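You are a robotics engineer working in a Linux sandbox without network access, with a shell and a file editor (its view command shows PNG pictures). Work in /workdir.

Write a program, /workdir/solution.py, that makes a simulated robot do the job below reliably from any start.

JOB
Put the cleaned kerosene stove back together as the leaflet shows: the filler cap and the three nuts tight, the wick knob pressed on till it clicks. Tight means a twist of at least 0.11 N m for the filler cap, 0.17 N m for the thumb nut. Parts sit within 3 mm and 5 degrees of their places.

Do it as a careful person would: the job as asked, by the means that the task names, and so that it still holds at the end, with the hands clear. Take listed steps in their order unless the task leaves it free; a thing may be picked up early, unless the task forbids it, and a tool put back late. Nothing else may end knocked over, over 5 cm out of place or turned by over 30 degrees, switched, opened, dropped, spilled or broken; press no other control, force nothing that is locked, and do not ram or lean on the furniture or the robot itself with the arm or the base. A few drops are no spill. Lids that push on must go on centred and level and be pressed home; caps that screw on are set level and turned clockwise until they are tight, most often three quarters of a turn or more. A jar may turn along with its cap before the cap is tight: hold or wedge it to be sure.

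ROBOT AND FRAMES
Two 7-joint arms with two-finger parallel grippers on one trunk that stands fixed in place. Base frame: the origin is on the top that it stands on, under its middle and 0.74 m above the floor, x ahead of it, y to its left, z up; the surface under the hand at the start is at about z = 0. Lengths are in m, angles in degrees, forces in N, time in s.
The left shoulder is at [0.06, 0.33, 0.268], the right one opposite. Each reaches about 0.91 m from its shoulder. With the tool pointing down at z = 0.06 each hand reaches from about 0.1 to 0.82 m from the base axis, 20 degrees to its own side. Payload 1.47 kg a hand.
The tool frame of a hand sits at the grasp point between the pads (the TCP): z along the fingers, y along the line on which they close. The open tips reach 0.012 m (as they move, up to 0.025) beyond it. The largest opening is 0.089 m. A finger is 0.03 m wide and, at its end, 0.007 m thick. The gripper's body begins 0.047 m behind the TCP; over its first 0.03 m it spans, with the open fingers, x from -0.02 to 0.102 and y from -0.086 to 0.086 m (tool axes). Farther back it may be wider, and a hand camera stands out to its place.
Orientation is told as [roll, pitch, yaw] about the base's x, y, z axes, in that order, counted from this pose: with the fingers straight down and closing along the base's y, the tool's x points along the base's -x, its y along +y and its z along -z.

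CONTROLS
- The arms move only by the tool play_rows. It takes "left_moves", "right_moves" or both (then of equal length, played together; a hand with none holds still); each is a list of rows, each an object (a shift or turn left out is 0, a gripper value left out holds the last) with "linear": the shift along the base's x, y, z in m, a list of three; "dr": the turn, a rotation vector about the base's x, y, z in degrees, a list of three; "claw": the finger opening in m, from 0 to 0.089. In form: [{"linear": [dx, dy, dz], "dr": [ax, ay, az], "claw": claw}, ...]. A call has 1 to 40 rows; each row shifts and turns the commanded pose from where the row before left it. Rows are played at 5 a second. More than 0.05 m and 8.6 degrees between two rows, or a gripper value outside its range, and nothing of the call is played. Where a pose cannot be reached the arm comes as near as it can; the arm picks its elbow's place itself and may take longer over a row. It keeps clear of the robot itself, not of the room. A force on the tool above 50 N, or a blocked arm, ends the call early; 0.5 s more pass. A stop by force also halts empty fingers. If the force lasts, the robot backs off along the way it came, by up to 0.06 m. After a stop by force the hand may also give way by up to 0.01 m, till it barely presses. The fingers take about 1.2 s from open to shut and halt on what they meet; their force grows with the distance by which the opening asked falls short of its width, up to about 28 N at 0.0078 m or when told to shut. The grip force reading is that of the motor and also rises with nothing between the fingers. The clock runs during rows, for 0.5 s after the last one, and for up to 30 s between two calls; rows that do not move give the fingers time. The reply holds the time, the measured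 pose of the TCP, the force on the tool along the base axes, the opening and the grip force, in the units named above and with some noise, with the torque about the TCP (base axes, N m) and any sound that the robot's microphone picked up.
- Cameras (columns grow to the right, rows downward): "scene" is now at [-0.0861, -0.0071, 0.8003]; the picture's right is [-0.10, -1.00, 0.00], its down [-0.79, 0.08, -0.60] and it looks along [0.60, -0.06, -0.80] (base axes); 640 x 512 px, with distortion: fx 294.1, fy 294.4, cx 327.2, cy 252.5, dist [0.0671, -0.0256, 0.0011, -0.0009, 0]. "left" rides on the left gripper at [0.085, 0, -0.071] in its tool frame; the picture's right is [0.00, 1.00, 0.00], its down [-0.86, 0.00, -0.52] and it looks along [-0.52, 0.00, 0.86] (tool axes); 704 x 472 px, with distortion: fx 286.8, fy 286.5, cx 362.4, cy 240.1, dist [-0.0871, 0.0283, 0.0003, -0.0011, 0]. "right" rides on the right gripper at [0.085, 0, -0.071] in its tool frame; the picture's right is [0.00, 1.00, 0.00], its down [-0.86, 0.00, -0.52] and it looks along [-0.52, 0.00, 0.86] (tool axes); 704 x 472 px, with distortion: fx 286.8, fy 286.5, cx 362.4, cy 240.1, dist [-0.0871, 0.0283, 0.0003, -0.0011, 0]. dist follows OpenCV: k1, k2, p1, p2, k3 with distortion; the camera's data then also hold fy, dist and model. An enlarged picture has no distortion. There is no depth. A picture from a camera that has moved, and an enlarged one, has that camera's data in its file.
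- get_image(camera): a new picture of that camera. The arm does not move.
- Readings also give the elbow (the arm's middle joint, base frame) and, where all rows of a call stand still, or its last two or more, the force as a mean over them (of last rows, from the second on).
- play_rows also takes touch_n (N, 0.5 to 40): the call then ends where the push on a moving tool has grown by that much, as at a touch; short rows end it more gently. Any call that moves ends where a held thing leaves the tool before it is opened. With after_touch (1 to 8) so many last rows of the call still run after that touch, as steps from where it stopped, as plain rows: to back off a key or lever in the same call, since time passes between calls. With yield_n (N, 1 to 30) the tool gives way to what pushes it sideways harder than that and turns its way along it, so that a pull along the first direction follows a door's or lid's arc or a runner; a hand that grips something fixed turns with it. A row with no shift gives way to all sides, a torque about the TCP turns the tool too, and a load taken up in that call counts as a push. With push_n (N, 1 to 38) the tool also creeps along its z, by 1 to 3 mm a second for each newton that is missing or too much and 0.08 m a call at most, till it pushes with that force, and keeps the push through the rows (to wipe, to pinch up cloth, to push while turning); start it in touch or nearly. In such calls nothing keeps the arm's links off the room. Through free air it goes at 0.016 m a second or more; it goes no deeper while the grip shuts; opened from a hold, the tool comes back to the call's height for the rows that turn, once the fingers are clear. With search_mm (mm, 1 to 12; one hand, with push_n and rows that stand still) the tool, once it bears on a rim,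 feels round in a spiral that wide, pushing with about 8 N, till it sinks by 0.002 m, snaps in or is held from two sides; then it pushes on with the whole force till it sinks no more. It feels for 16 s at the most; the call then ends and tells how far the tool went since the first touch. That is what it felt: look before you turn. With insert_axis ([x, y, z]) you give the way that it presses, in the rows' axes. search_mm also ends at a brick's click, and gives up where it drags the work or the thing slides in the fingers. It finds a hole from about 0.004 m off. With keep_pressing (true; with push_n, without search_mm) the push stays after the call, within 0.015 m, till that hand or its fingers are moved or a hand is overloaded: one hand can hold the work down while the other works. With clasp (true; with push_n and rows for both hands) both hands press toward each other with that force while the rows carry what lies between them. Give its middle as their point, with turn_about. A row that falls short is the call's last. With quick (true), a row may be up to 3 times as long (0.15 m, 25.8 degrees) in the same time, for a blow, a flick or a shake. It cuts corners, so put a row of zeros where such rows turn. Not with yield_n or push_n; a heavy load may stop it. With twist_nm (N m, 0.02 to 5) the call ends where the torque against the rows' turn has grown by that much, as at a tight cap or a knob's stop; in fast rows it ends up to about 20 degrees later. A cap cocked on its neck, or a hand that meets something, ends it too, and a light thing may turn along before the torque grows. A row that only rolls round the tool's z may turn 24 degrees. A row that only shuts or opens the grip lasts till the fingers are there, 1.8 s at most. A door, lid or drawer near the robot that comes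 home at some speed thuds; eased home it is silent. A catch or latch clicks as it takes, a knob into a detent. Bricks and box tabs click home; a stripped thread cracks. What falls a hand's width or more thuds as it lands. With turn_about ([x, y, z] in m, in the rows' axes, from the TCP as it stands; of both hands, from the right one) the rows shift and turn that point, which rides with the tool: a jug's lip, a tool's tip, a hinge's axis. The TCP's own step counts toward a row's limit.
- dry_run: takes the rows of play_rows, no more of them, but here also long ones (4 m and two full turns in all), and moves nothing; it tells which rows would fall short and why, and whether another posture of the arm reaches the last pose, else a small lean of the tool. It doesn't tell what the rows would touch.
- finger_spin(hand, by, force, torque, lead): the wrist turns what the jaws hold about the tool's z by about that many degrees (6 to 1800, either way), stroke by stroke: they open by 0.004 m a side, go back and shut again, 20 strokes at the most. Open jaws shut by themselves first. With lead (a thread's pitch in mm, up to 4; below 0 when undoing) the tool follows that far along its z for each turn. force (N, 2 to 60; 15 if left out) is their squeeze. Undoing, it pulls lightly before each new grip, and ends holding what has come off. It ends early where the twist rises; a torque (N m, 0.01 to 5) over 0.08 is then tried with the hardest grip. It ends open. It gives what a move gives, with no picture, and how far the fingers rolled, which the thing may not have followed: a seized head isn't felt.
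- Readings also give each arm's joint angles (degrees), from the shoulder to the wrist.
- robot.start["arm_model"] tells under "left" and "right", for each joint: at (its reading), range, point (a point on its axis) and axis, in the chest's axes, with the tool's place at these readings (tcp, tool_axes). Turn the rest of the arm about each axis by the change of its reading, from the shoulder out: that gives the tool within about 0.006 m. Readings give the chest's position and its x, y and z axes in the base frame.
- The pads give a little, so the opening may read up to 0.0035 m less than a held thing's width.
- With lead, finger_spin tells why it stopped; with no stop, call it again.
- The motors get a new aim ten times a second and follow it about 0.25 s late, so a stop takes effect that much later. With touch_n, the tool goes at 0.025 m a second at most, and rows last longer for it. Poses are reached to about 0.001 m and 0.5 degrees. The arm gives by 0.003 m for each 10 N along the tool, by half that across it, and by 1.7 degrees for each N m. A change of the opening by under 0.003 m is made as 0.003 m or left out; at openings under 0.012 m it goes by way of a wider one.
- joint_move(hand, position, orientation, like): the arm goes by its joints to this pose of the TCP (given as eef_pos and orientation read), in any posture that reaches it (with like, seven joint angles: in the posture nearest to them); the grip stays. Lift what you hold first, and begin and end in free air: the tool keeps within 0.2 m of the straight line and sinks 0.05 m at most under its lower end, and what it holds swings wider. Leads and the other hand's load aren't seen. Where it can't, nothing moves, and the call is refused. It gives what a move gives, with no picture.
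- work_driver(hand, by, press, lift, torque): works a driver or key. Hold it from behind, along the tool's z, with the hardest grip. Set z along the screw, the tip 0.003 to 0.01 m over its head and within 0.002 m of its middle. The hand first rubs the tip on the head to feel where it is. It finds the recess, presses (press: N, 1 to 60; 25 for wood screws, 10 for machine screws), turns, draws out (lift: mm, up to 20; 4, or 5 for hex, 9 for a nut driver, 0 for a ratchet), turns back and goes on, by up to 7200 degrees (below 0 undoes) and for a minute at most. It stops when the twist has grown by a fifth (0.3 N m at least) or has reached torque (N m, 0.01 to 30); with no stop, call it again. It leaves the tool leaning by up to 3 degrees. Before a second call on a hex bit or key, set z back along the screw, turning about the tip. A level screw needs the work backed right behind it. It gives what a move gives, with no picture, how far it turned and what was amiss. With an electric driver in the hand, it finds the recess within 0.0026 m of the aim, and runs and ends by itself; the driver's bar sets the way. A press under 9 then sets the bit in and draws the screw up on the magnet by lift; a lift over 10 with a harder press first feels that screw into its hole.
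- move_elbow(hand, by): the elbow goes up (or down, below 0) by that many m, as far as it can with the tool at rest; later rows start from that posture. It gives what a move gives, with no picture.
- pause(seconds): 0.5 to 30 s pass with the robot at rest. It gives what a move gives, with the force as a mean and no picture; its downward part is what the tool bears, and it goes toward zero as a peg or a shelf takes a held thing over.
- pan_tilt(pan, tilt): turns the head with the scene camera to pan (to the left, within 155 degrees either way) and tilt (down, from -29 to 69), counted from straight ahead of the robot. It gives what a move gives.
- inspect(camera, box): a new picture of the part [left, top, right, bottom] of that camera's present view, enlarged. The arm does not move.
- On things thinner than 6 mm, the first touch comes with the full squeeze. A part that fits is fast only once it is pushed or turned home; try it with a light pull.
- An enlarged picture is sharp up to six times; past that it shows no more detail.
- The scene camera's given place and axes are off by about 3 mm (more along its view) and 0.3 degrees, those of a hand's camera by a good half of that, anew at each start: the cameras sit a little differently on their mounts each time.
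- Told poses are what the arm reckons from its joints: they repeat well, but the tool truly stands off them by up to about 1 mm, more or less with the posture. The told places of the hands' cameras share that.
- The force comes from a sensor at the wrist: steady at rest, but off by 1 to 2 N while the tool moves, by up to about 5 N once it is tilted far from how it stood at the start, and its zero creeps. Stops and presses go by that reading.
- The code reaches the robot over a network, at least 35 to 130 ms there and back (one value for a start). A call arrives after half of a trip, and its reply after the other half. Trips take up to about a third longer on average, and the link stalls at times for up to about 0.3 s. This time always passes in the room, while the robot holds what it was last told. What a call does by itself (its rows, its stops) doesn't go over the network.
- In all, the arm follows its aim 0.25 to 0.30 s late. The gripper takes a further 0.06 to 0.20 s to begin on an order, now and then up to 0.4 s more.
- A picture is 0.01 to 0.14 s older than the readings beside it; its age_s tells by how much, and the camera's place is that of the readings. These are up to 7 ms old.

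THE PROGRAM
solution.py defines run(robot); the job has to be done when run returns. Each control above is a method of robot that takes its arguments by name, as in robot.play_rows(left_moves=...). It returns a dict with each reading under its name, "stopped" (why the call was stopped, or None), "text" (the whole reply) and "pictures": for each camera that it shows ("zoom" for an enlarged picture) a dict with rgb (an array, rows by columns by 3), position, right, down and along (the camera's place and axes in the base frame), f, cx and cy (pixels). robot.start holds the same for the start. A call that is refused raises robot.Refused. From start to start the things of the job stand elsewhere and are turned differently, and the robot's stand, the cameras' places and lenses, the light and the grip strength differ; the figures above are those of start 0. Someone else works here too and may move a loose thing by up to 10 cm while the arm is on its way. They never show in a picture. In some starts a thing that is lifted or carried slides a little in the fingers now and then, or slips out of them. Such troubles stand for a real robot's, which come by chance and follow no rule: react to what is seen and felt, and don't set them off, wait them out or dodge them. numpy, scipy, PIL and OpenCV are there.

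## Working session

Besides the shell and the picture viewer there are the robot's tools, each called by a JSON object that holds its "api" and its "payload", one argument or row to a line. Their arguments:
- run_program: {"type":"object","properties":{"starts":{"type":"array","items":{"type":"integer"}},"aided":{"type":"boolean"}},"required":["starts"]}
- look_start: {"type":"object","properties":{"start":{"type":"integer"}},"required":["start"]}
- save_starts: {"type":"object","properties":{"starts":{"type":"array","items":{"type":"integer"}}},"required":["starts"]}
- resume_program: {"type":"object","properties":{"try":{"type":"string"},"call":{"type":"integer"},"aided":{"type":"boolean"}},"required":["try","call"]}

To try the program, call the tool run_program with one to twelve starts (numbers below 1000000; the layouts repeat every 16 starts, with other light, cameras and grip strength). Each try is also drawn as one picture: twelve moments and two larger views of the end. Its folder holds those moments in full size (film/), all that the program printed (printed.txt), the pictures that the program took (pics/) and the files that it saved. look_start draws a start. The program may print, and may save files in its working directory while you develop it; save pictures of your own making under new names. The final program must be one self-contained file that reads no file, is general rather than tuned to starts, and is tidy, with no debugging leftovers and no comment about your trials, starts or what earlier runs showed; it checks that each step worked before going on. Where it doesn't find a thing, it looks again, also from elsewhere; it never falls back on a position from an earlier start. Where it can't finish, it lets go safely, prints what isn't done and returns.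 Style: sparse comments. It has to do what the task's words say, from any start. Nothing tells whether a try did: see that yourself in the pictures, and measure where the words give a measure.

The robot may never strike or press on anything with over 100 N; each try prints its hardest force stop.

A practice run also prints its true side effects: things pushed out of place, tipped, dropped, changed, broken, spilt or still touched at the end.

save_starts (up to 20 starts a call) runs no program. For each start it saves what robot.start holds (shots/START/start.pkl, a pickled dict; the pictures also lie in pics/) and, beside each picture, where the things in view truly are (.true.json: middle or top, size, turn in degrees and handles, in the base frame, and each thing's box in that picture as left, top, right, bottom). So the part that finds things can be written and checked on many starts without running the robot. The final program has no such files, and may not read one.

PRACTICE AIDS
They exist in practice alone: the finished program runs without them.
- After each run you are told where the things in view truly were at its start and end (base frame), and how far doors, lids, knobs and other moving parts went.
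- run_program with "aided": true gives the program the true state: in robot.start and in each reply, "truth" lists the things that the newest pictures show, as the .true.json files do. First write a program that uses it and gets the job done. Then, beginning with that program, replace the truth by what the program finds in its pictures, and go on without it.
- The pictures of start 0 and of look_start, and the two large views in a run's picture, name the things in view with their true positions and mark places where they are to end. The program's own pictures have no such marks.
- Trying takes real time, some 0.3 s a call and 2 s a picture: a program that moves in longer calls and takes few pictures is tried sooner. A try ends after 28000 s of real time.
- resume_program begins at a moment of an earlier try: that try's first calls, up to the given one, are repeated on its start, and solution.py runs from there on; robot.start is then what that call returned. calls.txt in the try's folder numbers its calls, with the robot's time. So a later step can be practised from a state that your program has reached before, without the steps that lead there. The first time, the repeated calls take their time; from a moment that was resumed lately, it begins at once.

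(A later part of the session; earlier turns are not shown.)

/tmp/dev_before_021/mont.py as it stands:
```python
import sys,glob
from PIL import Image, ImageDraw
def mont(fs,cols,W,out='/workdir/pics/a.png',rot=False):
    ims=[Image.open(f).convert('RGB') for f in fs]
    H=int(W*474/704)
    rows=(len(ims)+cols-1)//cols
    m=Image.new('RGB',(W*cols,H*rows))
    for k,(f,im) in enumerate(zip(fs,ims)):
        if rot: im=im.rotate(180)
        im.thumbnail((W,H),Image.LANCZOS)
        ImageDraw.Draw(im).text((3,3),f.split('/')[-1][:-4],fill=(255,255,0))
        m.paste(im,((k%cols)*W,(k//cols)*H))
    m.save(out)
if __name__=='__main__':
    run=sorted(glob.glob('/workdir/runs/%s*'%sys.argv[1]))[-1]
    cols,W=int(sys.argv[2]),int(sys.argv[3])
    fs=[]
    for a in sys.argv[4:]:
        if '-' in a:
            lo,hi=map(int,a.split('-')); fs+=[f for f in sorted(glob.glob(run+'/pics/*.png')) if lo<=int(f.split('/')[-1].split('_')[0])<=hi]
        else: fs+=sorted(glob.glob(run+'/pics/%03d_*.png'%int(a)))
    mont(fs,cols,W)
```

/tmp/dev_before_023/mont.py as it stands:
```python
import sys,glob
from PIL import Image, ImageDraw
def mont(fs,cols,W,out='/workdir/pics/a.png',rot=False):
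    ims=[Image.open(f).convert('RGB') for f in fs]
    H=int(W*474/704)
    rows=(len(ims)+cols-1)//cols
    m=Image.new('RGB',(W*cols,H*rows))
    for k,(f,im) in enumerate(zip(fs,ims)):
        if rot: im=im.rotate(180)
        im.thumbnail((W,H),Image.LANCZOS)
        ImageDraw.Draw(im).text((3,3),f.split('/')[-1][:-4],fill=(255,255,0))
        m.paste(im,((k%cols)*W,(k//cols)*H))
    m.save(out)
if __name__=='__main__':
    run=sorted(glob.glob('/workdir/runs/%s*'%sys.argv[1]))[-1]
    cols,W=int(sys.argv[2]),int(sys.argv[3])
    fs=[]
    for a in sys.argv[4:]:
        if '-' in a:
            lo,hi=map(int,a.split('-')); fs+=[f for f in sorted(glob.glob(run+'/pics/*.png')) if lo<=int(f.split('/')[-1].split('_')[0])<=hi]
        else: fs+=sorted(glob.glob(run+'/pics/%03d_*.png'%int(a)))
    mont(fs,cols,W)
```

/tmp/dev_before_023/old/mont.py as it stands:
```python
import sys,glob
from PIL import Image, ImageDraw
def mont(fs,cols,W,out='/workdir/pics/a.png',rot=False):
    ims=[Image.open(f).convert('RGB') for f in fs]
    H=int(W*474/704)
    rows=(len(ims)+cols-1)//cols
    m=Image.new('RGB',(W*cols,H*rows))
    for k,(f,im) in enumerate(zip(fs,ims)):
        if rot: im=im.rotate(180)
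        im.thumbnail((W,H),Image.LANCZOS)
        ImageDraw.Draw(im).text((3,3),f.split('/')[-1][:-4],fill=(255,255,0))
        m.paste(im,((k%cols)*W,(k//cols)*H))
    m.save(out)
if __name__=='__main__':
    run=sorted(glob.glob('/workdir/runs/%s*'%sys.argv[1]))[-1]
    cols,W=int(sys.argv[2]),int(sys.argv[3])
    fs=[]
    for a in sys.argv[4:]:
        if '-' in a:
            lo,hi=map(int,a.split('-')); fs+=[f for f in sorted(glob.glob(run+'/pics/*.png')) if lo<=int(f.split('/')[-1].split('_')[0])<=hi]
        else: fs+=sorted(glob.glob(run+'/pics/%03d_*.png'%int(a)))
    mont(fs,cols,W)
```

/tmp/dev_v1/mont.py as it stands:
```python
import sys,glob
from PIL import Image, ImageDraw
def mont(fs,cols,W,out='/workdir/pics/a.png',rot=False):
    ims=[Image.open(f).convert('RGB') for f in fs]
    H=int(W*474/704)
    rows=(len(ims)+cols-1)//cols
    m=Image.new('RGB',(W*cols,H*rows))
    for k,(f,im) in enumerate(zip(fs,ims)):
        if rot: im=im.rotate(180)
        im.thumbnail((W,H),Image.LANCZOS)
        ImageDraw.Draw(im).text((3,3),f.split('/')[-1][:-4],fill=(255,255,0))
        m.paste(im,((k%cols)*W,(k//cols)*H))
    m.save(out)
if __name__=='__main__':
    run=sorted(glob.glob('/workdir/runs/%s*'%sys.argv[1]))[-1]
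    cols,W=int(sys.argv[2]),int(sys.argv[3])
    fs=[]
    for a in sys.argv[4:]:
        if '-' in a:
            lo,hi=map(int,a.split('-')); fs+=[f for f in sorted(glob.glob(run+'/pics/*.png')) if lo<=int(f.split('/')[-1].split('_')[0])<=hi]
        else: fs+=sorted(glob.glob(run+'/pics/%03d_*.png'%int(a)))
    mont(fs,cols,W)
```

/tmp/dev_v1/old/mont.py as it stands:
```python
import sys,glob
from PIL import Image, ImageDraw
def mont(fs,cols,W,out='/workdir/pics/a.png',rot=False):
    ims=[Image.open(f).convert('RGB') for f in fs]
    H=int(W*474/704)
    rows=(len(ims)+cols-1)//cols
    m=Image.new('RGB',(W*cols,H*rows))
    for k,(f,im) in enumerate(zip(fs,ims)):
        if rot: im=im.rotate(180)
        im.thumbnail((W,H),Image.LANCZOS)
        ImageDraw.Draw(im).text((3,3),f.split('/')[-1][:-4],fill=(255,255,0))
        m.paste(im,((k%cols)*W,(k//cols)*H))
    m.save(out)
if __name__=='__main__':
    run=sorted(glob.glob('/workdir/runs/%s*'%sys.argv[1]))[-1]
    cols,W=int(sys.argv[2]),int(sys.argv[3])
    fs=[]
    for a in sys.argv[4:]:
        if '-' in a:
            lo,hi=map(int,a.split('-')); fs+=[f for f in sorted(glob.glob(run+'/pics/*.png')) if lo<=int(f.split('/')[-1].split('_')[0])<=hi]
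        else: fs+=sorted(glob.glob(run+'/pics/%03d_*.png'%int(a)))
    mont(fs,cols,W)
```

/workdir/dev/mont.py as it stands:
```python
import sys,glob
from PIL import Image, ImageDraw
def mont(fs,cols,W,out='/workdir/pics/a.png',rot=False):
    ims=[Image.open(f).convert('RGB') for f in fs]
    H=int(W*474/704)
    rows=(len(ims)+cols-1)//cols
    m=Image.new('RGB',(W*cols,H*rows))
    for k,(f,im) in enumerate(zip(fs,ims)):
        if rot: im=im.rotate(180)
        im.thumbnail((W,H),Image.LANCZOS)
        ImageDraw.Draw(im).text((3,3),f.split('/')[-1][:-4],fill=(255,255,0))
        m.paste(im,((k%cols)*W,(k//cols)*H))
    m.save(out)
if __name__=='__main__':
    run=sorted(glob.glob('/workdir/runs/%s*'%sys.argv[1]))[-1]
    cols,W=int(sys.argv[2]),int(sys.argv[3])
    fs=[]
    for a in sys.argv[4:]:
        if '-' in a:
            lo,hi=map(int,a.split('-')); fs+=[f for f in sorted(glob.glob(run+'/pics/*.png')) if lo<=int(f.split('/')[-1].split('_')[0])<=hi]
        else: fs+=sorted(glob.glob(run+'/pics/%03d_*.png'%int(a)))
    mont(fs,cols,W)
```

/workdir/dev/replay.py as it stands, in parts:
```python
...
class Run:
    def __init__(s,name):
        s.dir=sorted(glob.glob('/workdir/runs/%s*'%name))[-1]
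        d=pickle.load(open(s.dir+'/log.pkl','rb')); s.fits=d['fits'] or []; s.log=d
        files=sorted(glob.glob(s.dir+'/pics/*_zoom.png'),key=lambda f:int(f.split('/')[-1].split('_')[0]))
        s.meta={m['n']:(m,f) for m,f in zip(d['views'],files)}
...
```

View /workdir/pics/a.png

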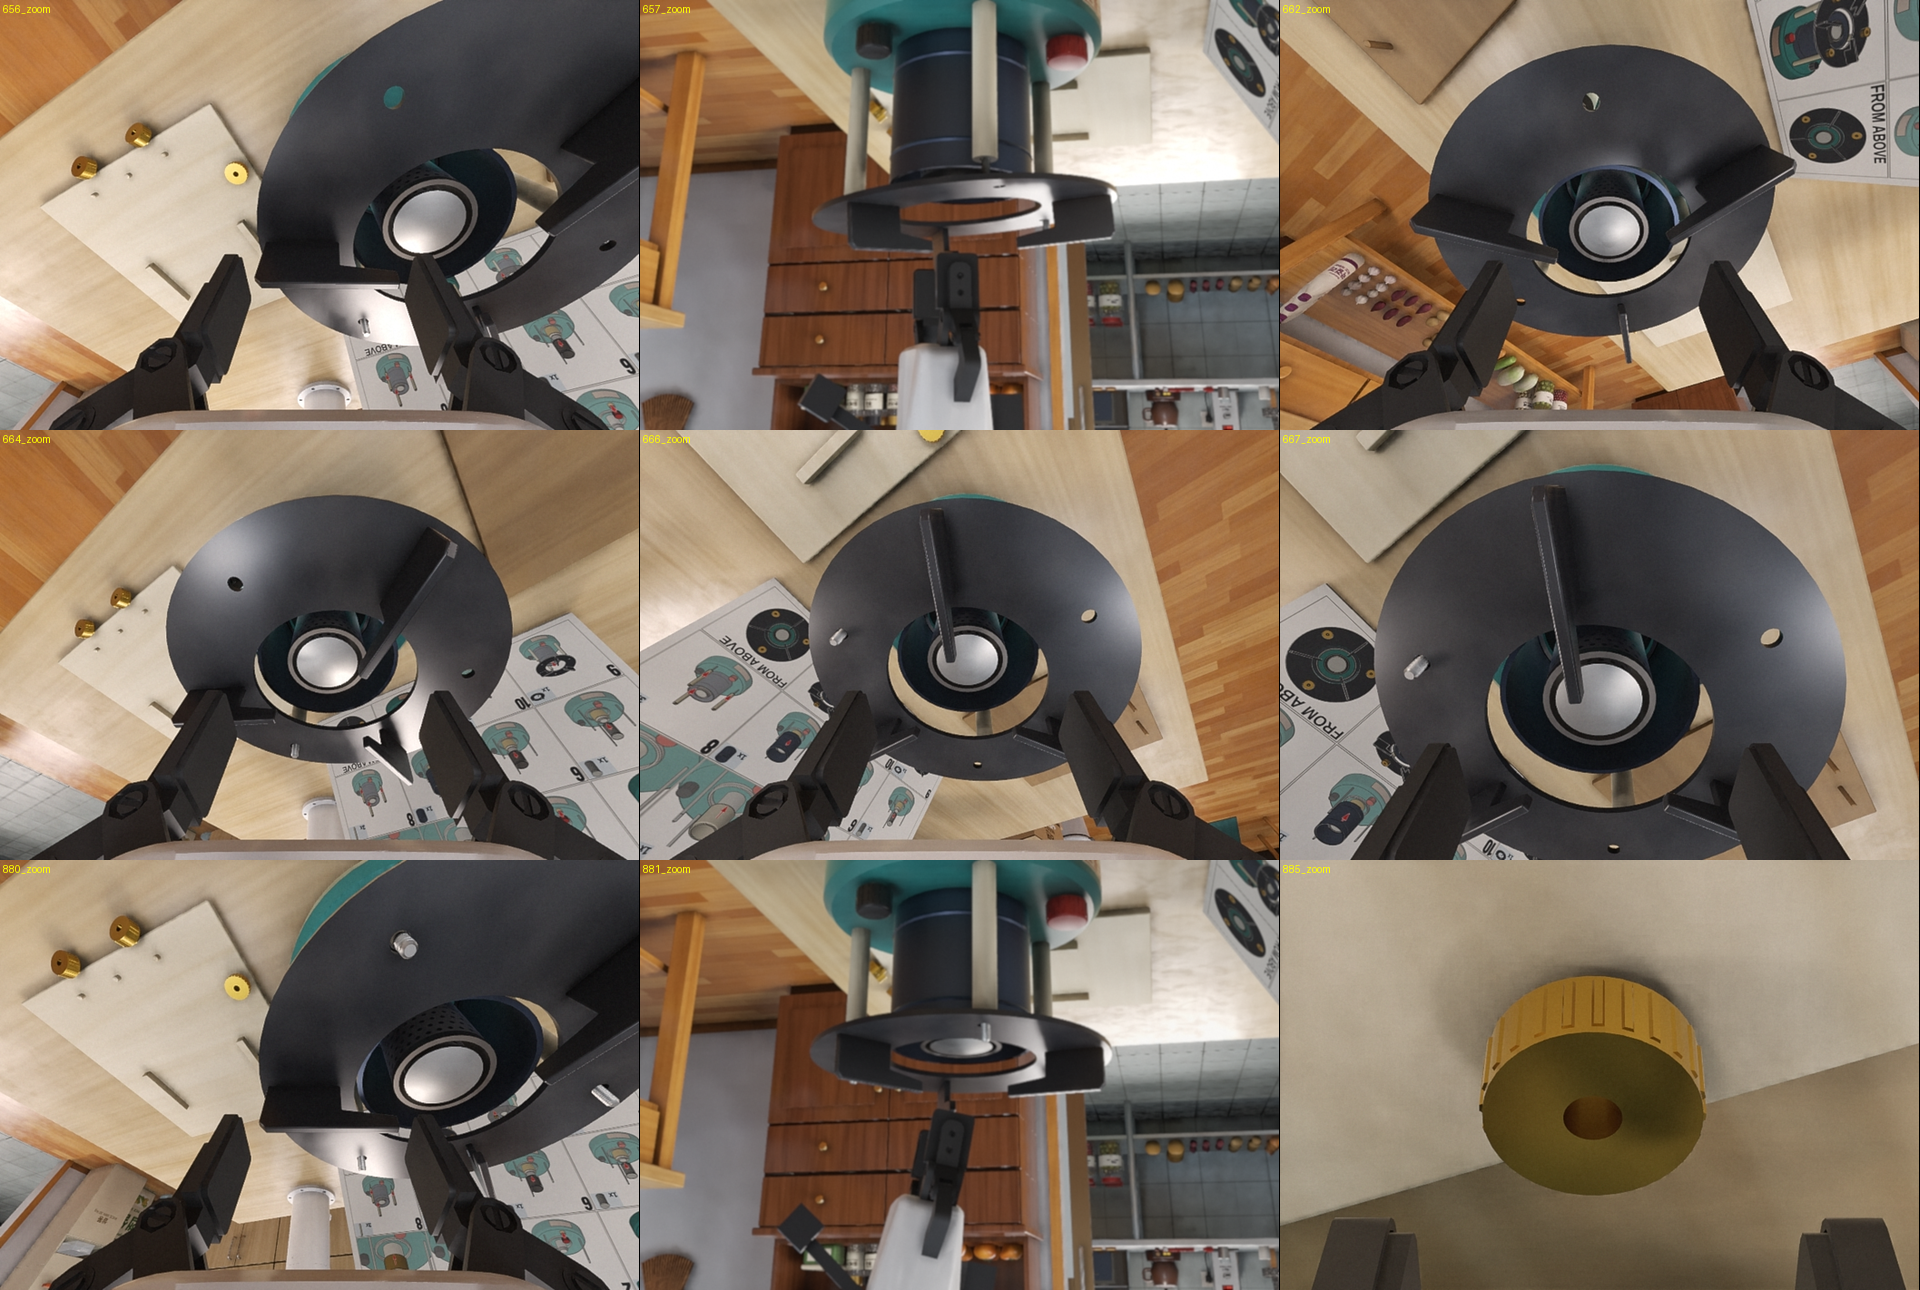

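```bash
cd /workdir/dev; ls ../runs/025_start106/pics | grep png | awk -F_ '$1<560' | sed 's/_zoom.png//' | sort -n | tr '\n' ' '; python3 mont.py 025_start106 3 640 607 608 614 616 618 621 630 631 632 635 636 637
```

```text
000_left.png 000_right.png 000_scene.png 007 008 015 017 021 026 029 034 037 041 045 048 049 051 053 055 056 057 058 060 061 062 064 065 066 067 068 070 071 072 074 075 077 078 080 081 082 083 085 086 087 088 090 091 097 107 108 109 114 115 116 146 147 151 160 161 163 167 168 169 183 188 235 279 321 322 328 338 339 340 344 345 346 359 360 364 372 373 374 378 379 380 395 396 399 407 408 409 414 415 416 428 429 432 441 442 443 447 448 449 461 462 467 475 476 477 481 482 483 497 498 501 509 510 511 529 530 533 541 542 543 
```

View /workdir/pics/a.png

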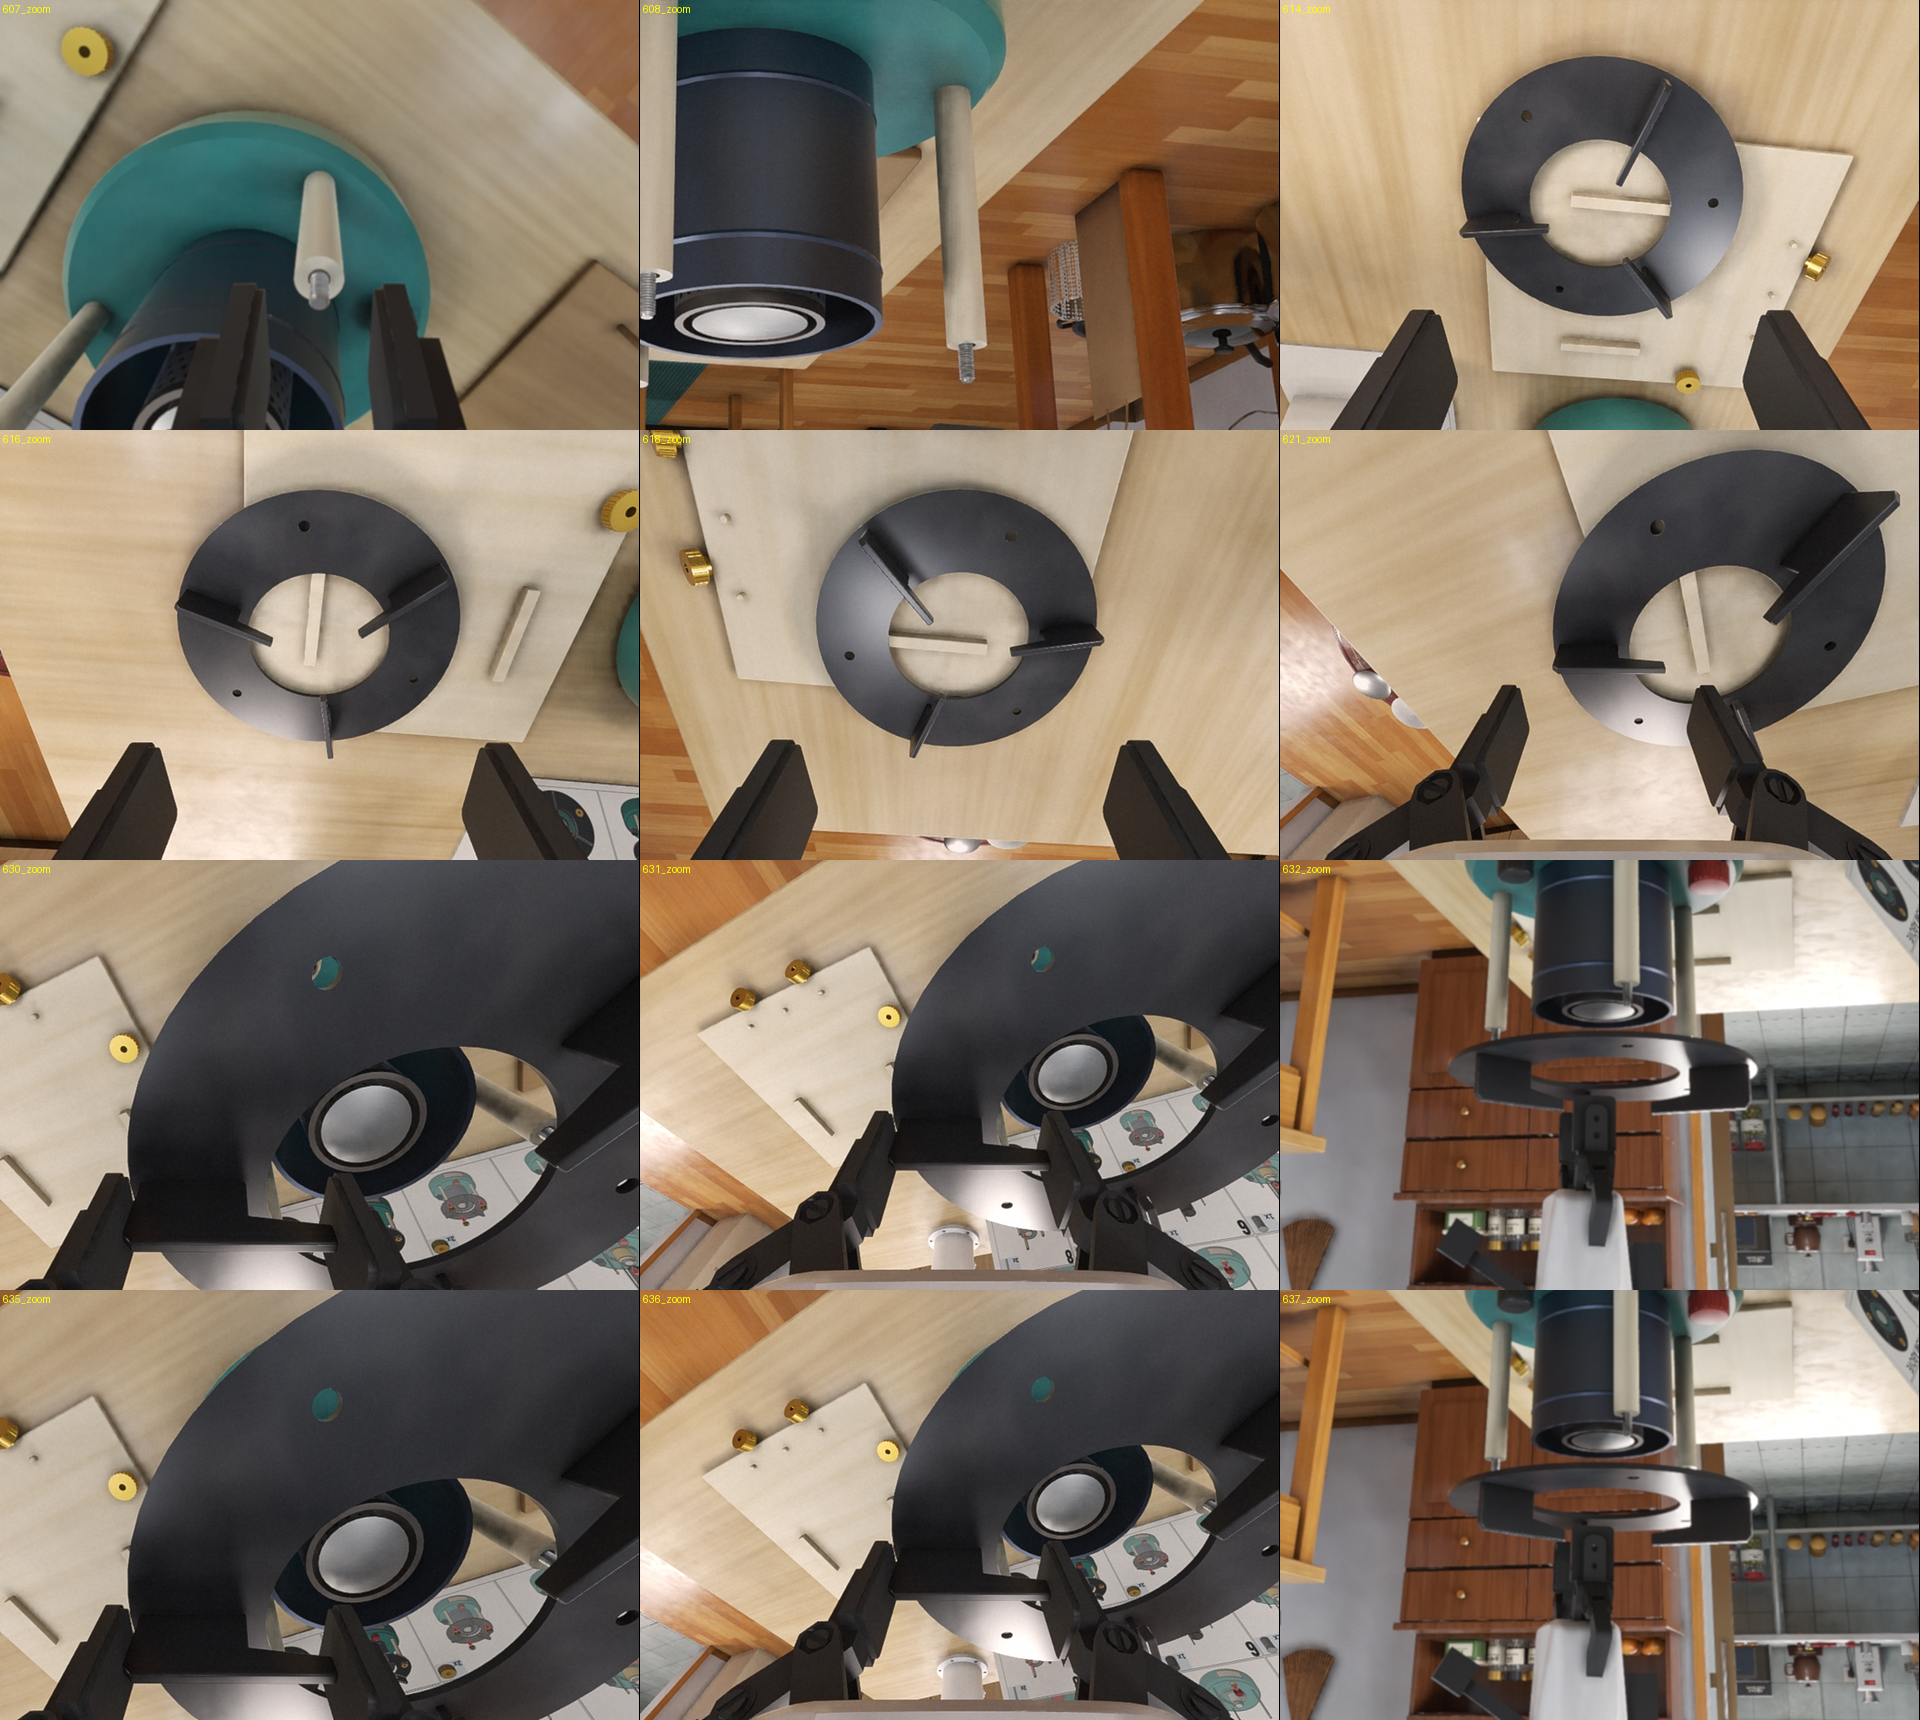

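```bash
cd /workdir/dev; python3 mont.py 025_start106 3 640 0 7 8 26 29 45 48 49
```

```text
(no output)
```

View /workdir/pics/a.png

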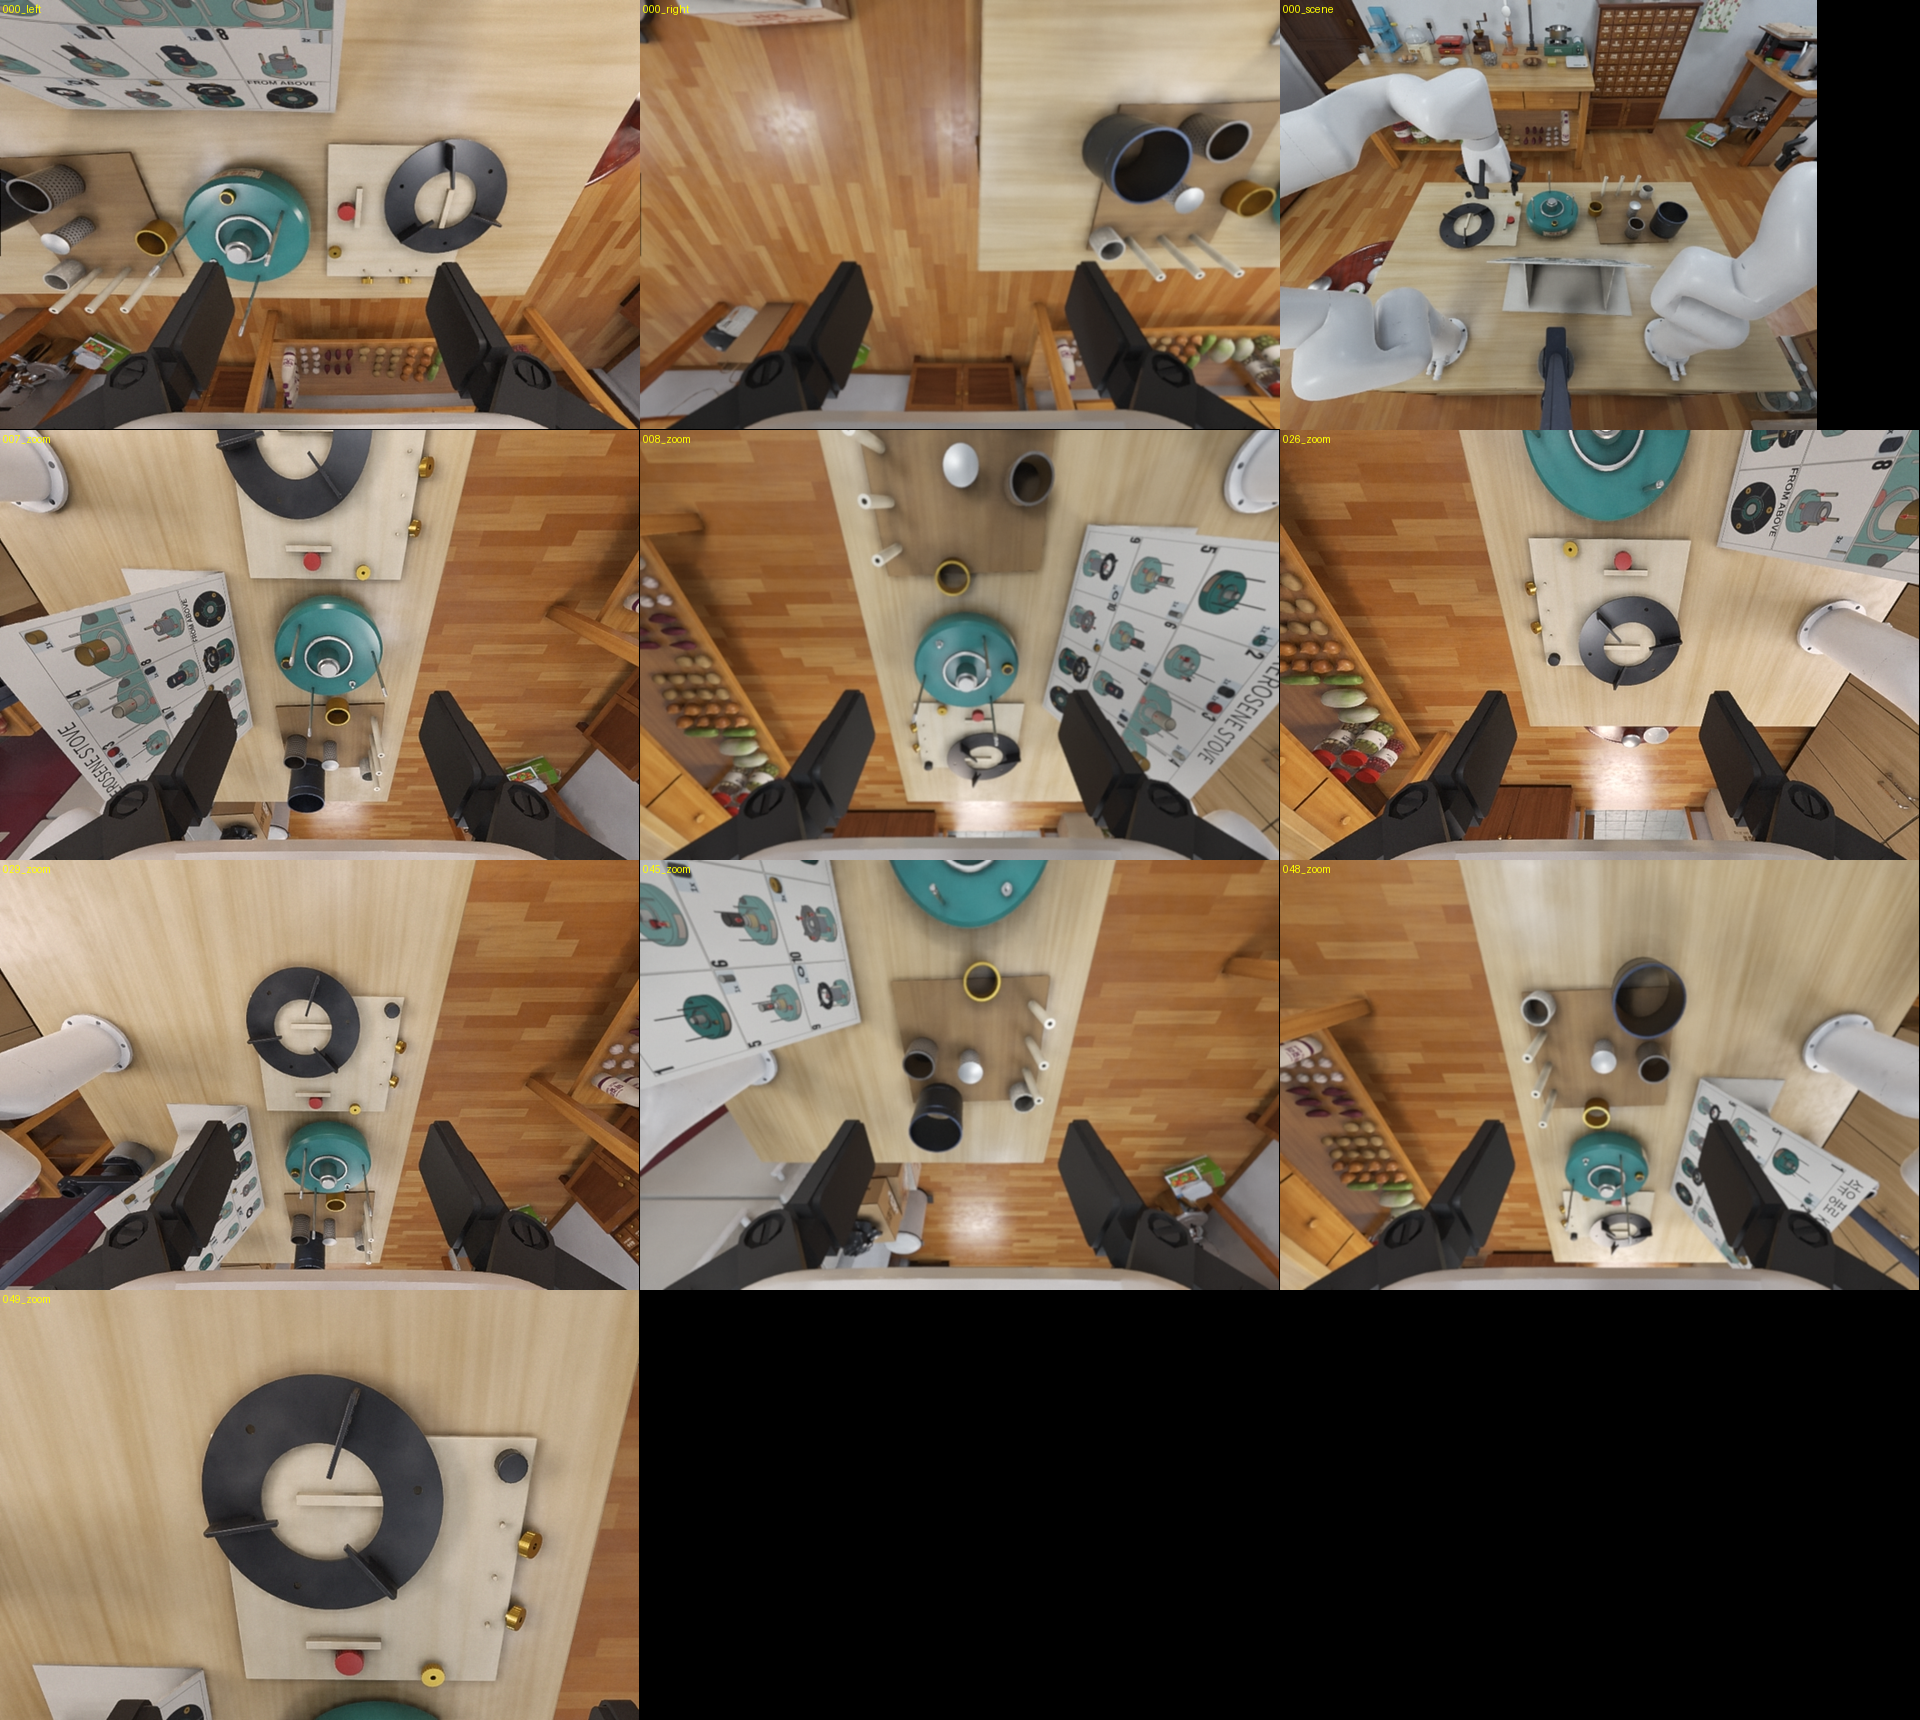

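```bash
cd /workdir/dev; cat build.sh; wc -l replay.py offline.py zdev.py zexp.py zaid.py; cat offline.py | head -80; cat ../runs/025_start106/pics/635_zoom.json
```

```text
#!/bin/bash
# build.sh [extra files...]: concatenates the sources into solution.py; with no extras the debug lines are left out
cd /workdir/dev
if [ $# -eq 0 ]; then cat [a-y]_*.py | grep -vE "^ *(print\('|TRUTH\(|seen = \[\]|seen\.append)" > ../solution.py; else cat [a-y]_*.py "$@" > ../solution.py; fi
python3 -m py_compile ../solution.py && wc -l ../solution.py
   32 replay.py
   33 offline.py
  113 zdev.py
   41 zexp.py
   88 zaid.py
  307 total
exec(open('/workdir/dev/lib.py').read().replace("__file__","'/workdir/dev/lib.py'"))
from truth import truth
class Fake:
    def __init__(s,n): s.start=pickle.load(open(f'/workdir/shots/{n}/start.pkl','rb'))
def setup(n,seed=0):
    rng=np.random.default_rng(seed)
    job=Job(Fake(n)); tr=truth(n)
    t=[t for t in tr if 'tank' in t['name']][0]
    job.tank=pose(turn(Z,t['yaw']-90),(*t['centre'][:2],0))
    L=[t for t in tr if 'leaflet' in t['name']]
    job.leaflet=pose(turn(Z,L[0]['yaw']-90),(*L[0]['centre'][:2],0))@shift(x=0.097) if L else shift(0.34,0,0)
    used=[]
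    for p in job.parts:
        for t in tr:
            if p.name in t['name'] and p.at is None and not any(t is u for u in used):
                used.append(t)
                p.at=p.shape.posed(np.array(t['centre']),turn(Z,rng.uniform(0,360))@turn(Y,t['tilt']))
    return job
if __name__=='__main__':
  for n in range(16):
    job=setup(n); out=[]; t0=time.time()
    for p in job.parts:
        places=[shift(*(xy*MM),p.seat) for xy in p.places]
        places=[P for P in places if not any(o.shape is p.shape and o.place is not None and gap(o.place[:3,3],P[:3,3])<0.01 for o in job.parts)]
        if p.at is None: out.append('?'); p.place=places[0]; continue
        r=job.plan(p,p.at,[job.tank@P for P in places])
        if not r: out.append(f'{p.name[-5:]}:NONE(t{tilt(p.at):.0f})'); p.place=places[0]; p.at=None; continue
        arm,g=r; tl=angle((p.at@g)[:3,2],-Z); p.at=None
        ter=job.terrain()
        c,seat=job.placing(ter,arm,p,[job.tank@P for P in places],g)
        p.place=inv(job.tank)@seat
        out.append(f'{p.name[-4:]}:{arm.name[0]}{tl:.0f}/{angle(g[:3,2],-Z):.0f}')
    print(n,' '.join(out),f'{time.time()-t0:.0f}s')
{"position": [0.6406, 0.0442, 0.3118], "right": [-0.4276, -0.9039, 0.0047], "down": [-0.7728, 0.3683, 0.5169], "along": [-0.4689, 0.2174, -0.8561], "f": 354.0, "cx": 250.1, "cy": 300.0, "age_s": 0.042}
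```

```bash
cd /workdir/dev; cat zdev.py; cat replay.py | head -60; grep -n "debug\|DEBUG\|log(" *.py | grep -v "^t\|^old\|^z" | cut -c1-170 | head -40
```

```text
import pickle, traceback
np.set_printoptions(precision=3, suppress=True, linewidth=200)
LOG = dict(n=0, views=[])


def spy(robot, quiet=False):
    class R:
        start, Refused = robot.start, robot.Refused
        def __getattr__(self, name):
            def call(**k):
                r = getattr(robot, name)(**k)
                LOG['n'] += 1
                LOG['last'] = r
                if name != 'inspect' and not quiet:
                    for h in ('left', 'right'):
                        if h + '_moves' in k or k.get('hand') == h or name == 'pause' and LOG.get('h') == h:
                            LOG['h'] = h
                            opts = {a: b for a, b in k.items() if not a.endswith('_moves')}
                            extra = [l for l in r['text'].split('\n') if not re.match(r'(left|right|time_s|chest|head|truth)', l) and l.strip()]
                            print(f"  #{LOG['n']} {h[0]} n{len(k.get(h + '_moves', []))}", opts or '', (np.array(r[h + '_eef_pos']) * 1e3).round(1).tolist(), r[h + '_orientation'], 'F', r[h + '_wrist_force'], 'T', r[h + '_torque'],
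                                  'w', r[h + '_gripper_width'], r[h + '_finger_force'], (r['stopped'] or '')[:75], ' | '.join(extra)[:300], r[h + '_joint angles'] if 'leant' in r['text'] or r['stopped'] and 'force on the tool changed' not in r['stopped'] else '')
                return r
            return call
    return R()


_look = Arm.look
def look(self, *a):
    v = _look(self, *a)
    LOG['views'].append(dict(n=LOG['n'], arm=self.name, told=v.told, mount=v.mount.copy(), table=self.table, poses=[(x.pose, x.opening) for x in (self, self.other)]))
    v.n = LOG['n']
    return v
Arm.look = look

NAMES = {id(v): k for k, v in list(globals().items()) if isinstance(v, Shape)}
_polish = polish
def noisy(views, shape, T, sigma=LOOSE, others=(), coarsest=28, sway=FIXED):
    if QUIET: return _polish(views, shape, T, sigma, others, coarsest, sway)
    m = views[0].mount.copy()
    R = _polish(views, shape, T, sigma, others, coarsest, sway)
    if not QUIET: print('    fit', NAMES.get(id(shape), 'STOVE'), [getattr(v, 'n', 0) for v in views], 'd', (R[:3, 3] - T[:3, 3]) * 1e3, 'r', difference(T, R)[1], 'sway', (views[0].mount - m)[:3] * 1e3,
          'sup', [round(float(support([v], shape, R, others)[0]), 2) for v in views])
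    LOG.setdefault('fits', []).append((NAMES.get(id(shape), shape.given), [(v.n, v.mount.copy()) for v in views], T, R, [(NAMES.get(id(s), s.given), P) for s, P in others]))
    return R


QUIET = []
_search = search
def search(*a, **k):
    QUIET.append(1)
    try:
        return _search(*a, **k)
    finally:
        QUIET.pop()


def dump():
    pickle.dump({k: LOG.get(k) for k in ('views', 'fits')}, open('log.pkl', 'wb'))


def save_state(job, robot, tag):
    start = {k: robot.start[k] for k in ('chest position', 'arm_model', 'text')}
    arms = [{k: (dict(v, rgb=np.zeros(v['rgb'].shape[:2] + (0,))) if k == 'lens' else v) for k, v in vars(a).items() if k not in ('robot', 'other', 'part')} for a in job.arms]
    extra = {k: v for k, v in vars(job).items() if k in ('tank', 'leaflet', 'bare', 'top')}
    pickle.dump(dict(v=2, extra=extra, arms=arms, parts=[(p.at, p.place, p.done, p.doubtful, p.last) for p in job.parts], n=LOG['n']), open(f'state_{tag}.pkl', 'wb'))
    print('STATE', tag, 'call', LOG['n'])


def load_state(robot, data):
    job = Job.__new__(Job)
    job.arms = Arm.__new__(Arm), Arm.__new__(Arm)
    for a, d, o in zip(job.arms, data['arms'], job.arms[::-1]):
        vars(a).update(d, robot=robot, other=o, part=None)
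    job.parts, job.bumps = make_parts(), []
    vars(job).update(data['extra'])
    job.stove = TANK
    for a in job.arms: a.heard, a.ledge = '', carry(job.leaflet, LEDGE)
    if not data.get('v'): job.tank = job.tank @ spun(-90)
    for p, (p.at, p.place, p.done, p.doubtful, p.last) in zip(job.parts, data['parts']):
        if not data.get('v'):
            if p.place is not None: p.place = spun(90) @ p.place
            if p.shape is PLATE and p.at is not None: p.at = p.at @ spun(-90)
        if p.done: job.stove = job.stove.joined(p.shape, p.place[:3, 3])
    LOG['n'] = data['n']
    return job


_follow = Arm.follow
def follow(self, poses, stopped):
    _follow(self, poses, stopped)
    m, r = difference(self.aim, self.pose)
    if np.linalg.norm(m) > 1.5 * MM or np.linalg.norm(r) > 0.7: print('      off', (m * 1e3).round(1), r.round(1))
Arm.follow = follow


def TRUTH(arm, part):
    r = arm.robot.get_image(camera='scene')
    for t in r.get('truth') or []:
        if 'tank' in t['name'] or part.name in t['name'] and t['centre'][2] > 0.05: print('      TRUE', t['name'], t['centre'], t['yaw'], t['tilt'], t['foot_top_z'])
def report(job, robot, parts):
    r = robot.get_image(camera='scene')
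    tr = r.get('truth') or []
    out = []
    for p in parts:
        T = job.where(p)
        ts = [t for t in tr if p.name in t['name']]
        if T is None or not ts:
            out.append(f'{p.name}: {"MISSING" if T is None else "unseen"}'); continue
        t = min(ts, key=lambda t: np.linalg.norm(p.shape.middle(T) - t['centre']))
        out.append(f"{p.name}: {((p.shape.middle(T) - t['centre']) * 1e3).round().astype(int)} t{tilt(T):.0f}/{t['tilt']}")
    print('REPORT', '; '.join(out))
exec(open('/workdir/dev/lib.py').read().replace("__file__","'/workdir/dev/lib.py'"))
import json
S=lambda k: globals()[k] if isinstance(k,str) else Shape(*k)
class Run:
    def __init__(s,name):
        s.dir=sorted(glob.glob('/workdir/runs/%s*'%name))[-1]
        d=pickle.load(open(s.dir+'/log.pkl','rb')); s.fits=d['fits'] or []; s.log=d
        files=sorted(glob.glob(s.dir+'/pics/*_zoom.png'),key=lambda f:int(f.split('/')[-1].split('_')[0]))
        s.meta={m['n']:(m,f) for m,f in zip(d['views'],files)}
    def view(s,n,mount=None):
        m,f=s.meta[n]; j=json.load(open(f[:-3]+'json')); j['rgb']=cv2.imread(f)[...,::-1].copy()
        hands=[[(sh,P) for sh in gripper(round(o/MM))] for P,o in m['poses']]
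        v=View(j,m['mount'].copy() if mount is None else mount.copy(),hands[0][:2]+hands[1]); v.n=n; v.table=m.get('table'); v.arm=m['arm']; v.tool,v.opening=m['poses'][0]
        return v
    def fit(s,name,n):
        for k,vs,T0,T,oth in s.fits[::-1]:
            if (k if isinstance(k,str) else 'STOVE')==name and n in [a for a,_ in vs]:
                return [s.view(a,m) for a,m in vs],S(k),T0,T,[(S(a),P) for a,P in oth]
    def show(s,ns,cols=2,W=704,crop=None):
        ims=[]
        for n in ns:
            im=None
            for k,vs,T0,T,oth in s.fits:
                for a,m in vs:
                    if a==n:
                        v=s.view(a,m)
                        if im is not None: v.rgb=im
                        im=overlay(v,[(S(k),T)],[(S(a),P) for a,P in oth])
            ims.append(im if im is not None else s.view(n).rgb)
        sheet(ims,cols,W,labels=ns)
if __name__=='__main__':
    Run(sys.argv[1]).show([int(a) for a in sys.argv[4:]],int(sys.argv[2]),int(sys.argv[3]))
c_vision.py:35:        self.log = cv2.GaussianBlur(np.log(rgb.astype(np.float32) + 25), (0, 0), 0.7)
```

```bash
cd /workdir/dev; cat lib.py; cat truth.py; ls /workdir/shots | tr '\n' ' '; ls /workdir/runs | tail -30 | tr '\n' ' '; cat ../runs/025_start106/pics/000_left.json; ls ../runs/025_start106/pics/000*
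```

```text
import glob,pickle,sys,os,time
_d=os.path.dirname(__file__)
for _f in sorted(glob.glob(_d+'/[a-y]_*.py')): exec(compile(open(_f).read(),_f,'exec'))
np.set_printoptions(precision=4,suppress=True,linewidth=200)
def overlay(view,items,others=(),scale=1.0):
    im=view.rgb.copy()
    for k,(shape,T) in enumerate(items):
        o=Outline(view,shape,T,others)
        col=[(255,0,255),(0,255,0),(255,255,0),(0,255,255)][k%4]
        for p,t in zip(o.uv,o.tangent):
            cv2.line(im,tuple(((p-2*t)*16).astype(int)),tuple(((p+2*t)*16).astype(int)),col,1,cv2.LINE_AA,4)
    return im
def sheet(ims,cols,W,out='/workdir/pics/a.png',labels=None):
    H=int(W*474/704); rows=(len(ims)+cols-1)//cols
    m=np.zeros((H*rows,W*cols,3),np.uint8)
    for k,im in enumerate(ims):
        s=min(W/im.shape[1],H/im.shape[0])
        im=cv2.resize(im,None,fx=s,fy=s,interpolation=cv2.INTER_AREA)[:H,:W].copy()
        if labels: cv2.putText(im,str(labels[k]),(3,14),cv2.FONT_HERSHEY_SIMPLEX,0.45,(255,255,0),1,cv2.LINE_AA)
        m[(k//cols)*H:(k//cols)*H+im.shape[0],(k%cols)*W:(k%cols)*W+im.shape[1]]=im
    cv2.imwrite(out,m[...,::-1])
def dimfit(views,make,par,free,T,dofs,mounts=(),reaches=(12,8,5,3,2,2),slop=0.5):
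    """joint fit of dimensions, pose, camera mounts and a shift per arm posture (sigma slop mm)"""
    par=dict(par); T=T.copy()
    key=lambda v:tuple(np.round(v.tool[:3,3]/0.01))+tuple(np.round(v.tool[:3,0],1))
    groups=sorted({key(v) for v in views})
    for v in views:
        if not hasattr(v,'slop'): v.slop=np.zeros(3)
    for reach in reaches:
        sh=make(par); A=[];b=[];w=[]; shs=[]
        for k in free:
            for e in (0.01,-0.01):
                s=make({**par,k:par[k]+e})
                if len(s.edges(np.ones(3))[0])==len(sh.edges(np.ones(3))[0]): break
            shs.append((s,e))
        for v in views:
            o=Outline(v,sh,T); off,wt=o.match(reach)
            if not len(off): continue
            eye=carry(inv(T),v.camera[:3,3])
            cols=[((v.project(carry(T,s.edges(eye)[0][o.index]))-o.uv)*o.normal).sum(1)/e for s,e in shs]
            J=np.c_[np.array(cols).T.reshape(len(off),-1),o.by_pose[:,dofs]*1e-3]
            for m in mounts: J=np.c_[J,o.by_mount*1e-3*(v.mount is m)]
            for g in groups: J=np.c_[J,o.by_mount[:,:3]*1e-3*(key(v)==g)]
            A.append(J);b.append(off);w.append(wt)
        A=np.vstack(A);b=np.concatenate(b);w=np.concatenate(w)
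        x=np.zeros(A.shape[1]); n=3*len(groups)
        pw=np.full(len(x),0.3); pw[-n:]=30/slop**2
        x0=np.zeros(len(x)); x0[-n:]=-np.concatenate([next(v.slop for v in views if key(v)==g) for g in groups])
        for it in range(8):
            r=b-A@x; ww=w/(1+(r/(reach/4))**2)
            H=A.T@(A*ww[:,None])+np.diag(pw)
            x=np.linalg.solve(H,A.T@(ww*b)+pw*x0)
        for i,k in enumerate(free): par[k]+=x[i]
        d=np.zeros(6); d[dofs]=x[len(free):len(free)+len(dofs)]*1e-3; T=T@nudge(d)
        for i,m in enumerate(mounts): m+=x[len(free)+len(dofs)+6*i:][:6]*1e-3
        for v in views:
            dd=x[-n:].reshape(-1,3)[groups.index(key(v))]; v.slop=v.slop+dd; v.told=v.told@shift(*(dd*1e-3))
    print('med res',np.median(np.abs(r[w>0.5])).round(2),'support',w.mean().round(2),{k:round(float(par[k]),2) for k in free})
    print('at',T[:3,3],'axis',T[:3,2],'yaw',bearing(T[:3,0]).round(2),[m*1e3 for m in mounts])
    print('slop',[next(v.slop for v in views if key(v)==g).round(1).tolist() for g in groups])
    return par,T
import json,glob
def truth(s):
    out=[]
    for c in ('scene','left','right'):
        for t in json.load(open(f'/workdir/shots/{s}/pics/000_{c}.true.json'))['things']:
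            if not any(o['name']==t['name'] and o['centre']==t['centre'] for o in out): out.append(t)
    return out
0 1 10 11 12 13 14 15 16 17 18 19 2 28 3 35 4 5 6 7 8 9 020_start69 020_start70 020_start71 020_start72 020_start74 020_start76 020_start77 020_start78 020_start79 021_start0 022_start69 022_start70 022_start71 022_start74 023_start82 023_start85 024_start82 024_start85 025_start100 025_start101 025_start102 025_start103 025_start104 025_start105 025_start106 025_start107 025_start96 025_start97 025_start98 025_start99 {"position": [0.2722, 0.1612, 0.4218], "right": [-0.0002, 1.0, -0.0008], "down": [0.8552, 0.0006, 0.5184], "along": [0.5184, -0.0005, -0.8552], "f": 286.8, "cx": 362.4, "cy": 240.1, "fy": 286.5, "dist": [-0.0871, 0.0283, 0.0003, -0.0011, 0], "model": "radial", "age_s": 0.046}../runs/025_start106/pics/000_left.json
../runs/025_start106/pics/000_left.png
../runs/025_start106/pics/000_right.json
../runs/025_start106/pics/000_right.png
../runs/025_start106/pics/000_scene.json
../runs/025_start106/pics/000_scene.png
```

{"api": "save_starts", "payload": {
  "starts": [106]
}}

```text
shots/106: start.pkl, pics/000_scene.true.json, pics/000_right.true.json, pics/000_left.true.json
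```

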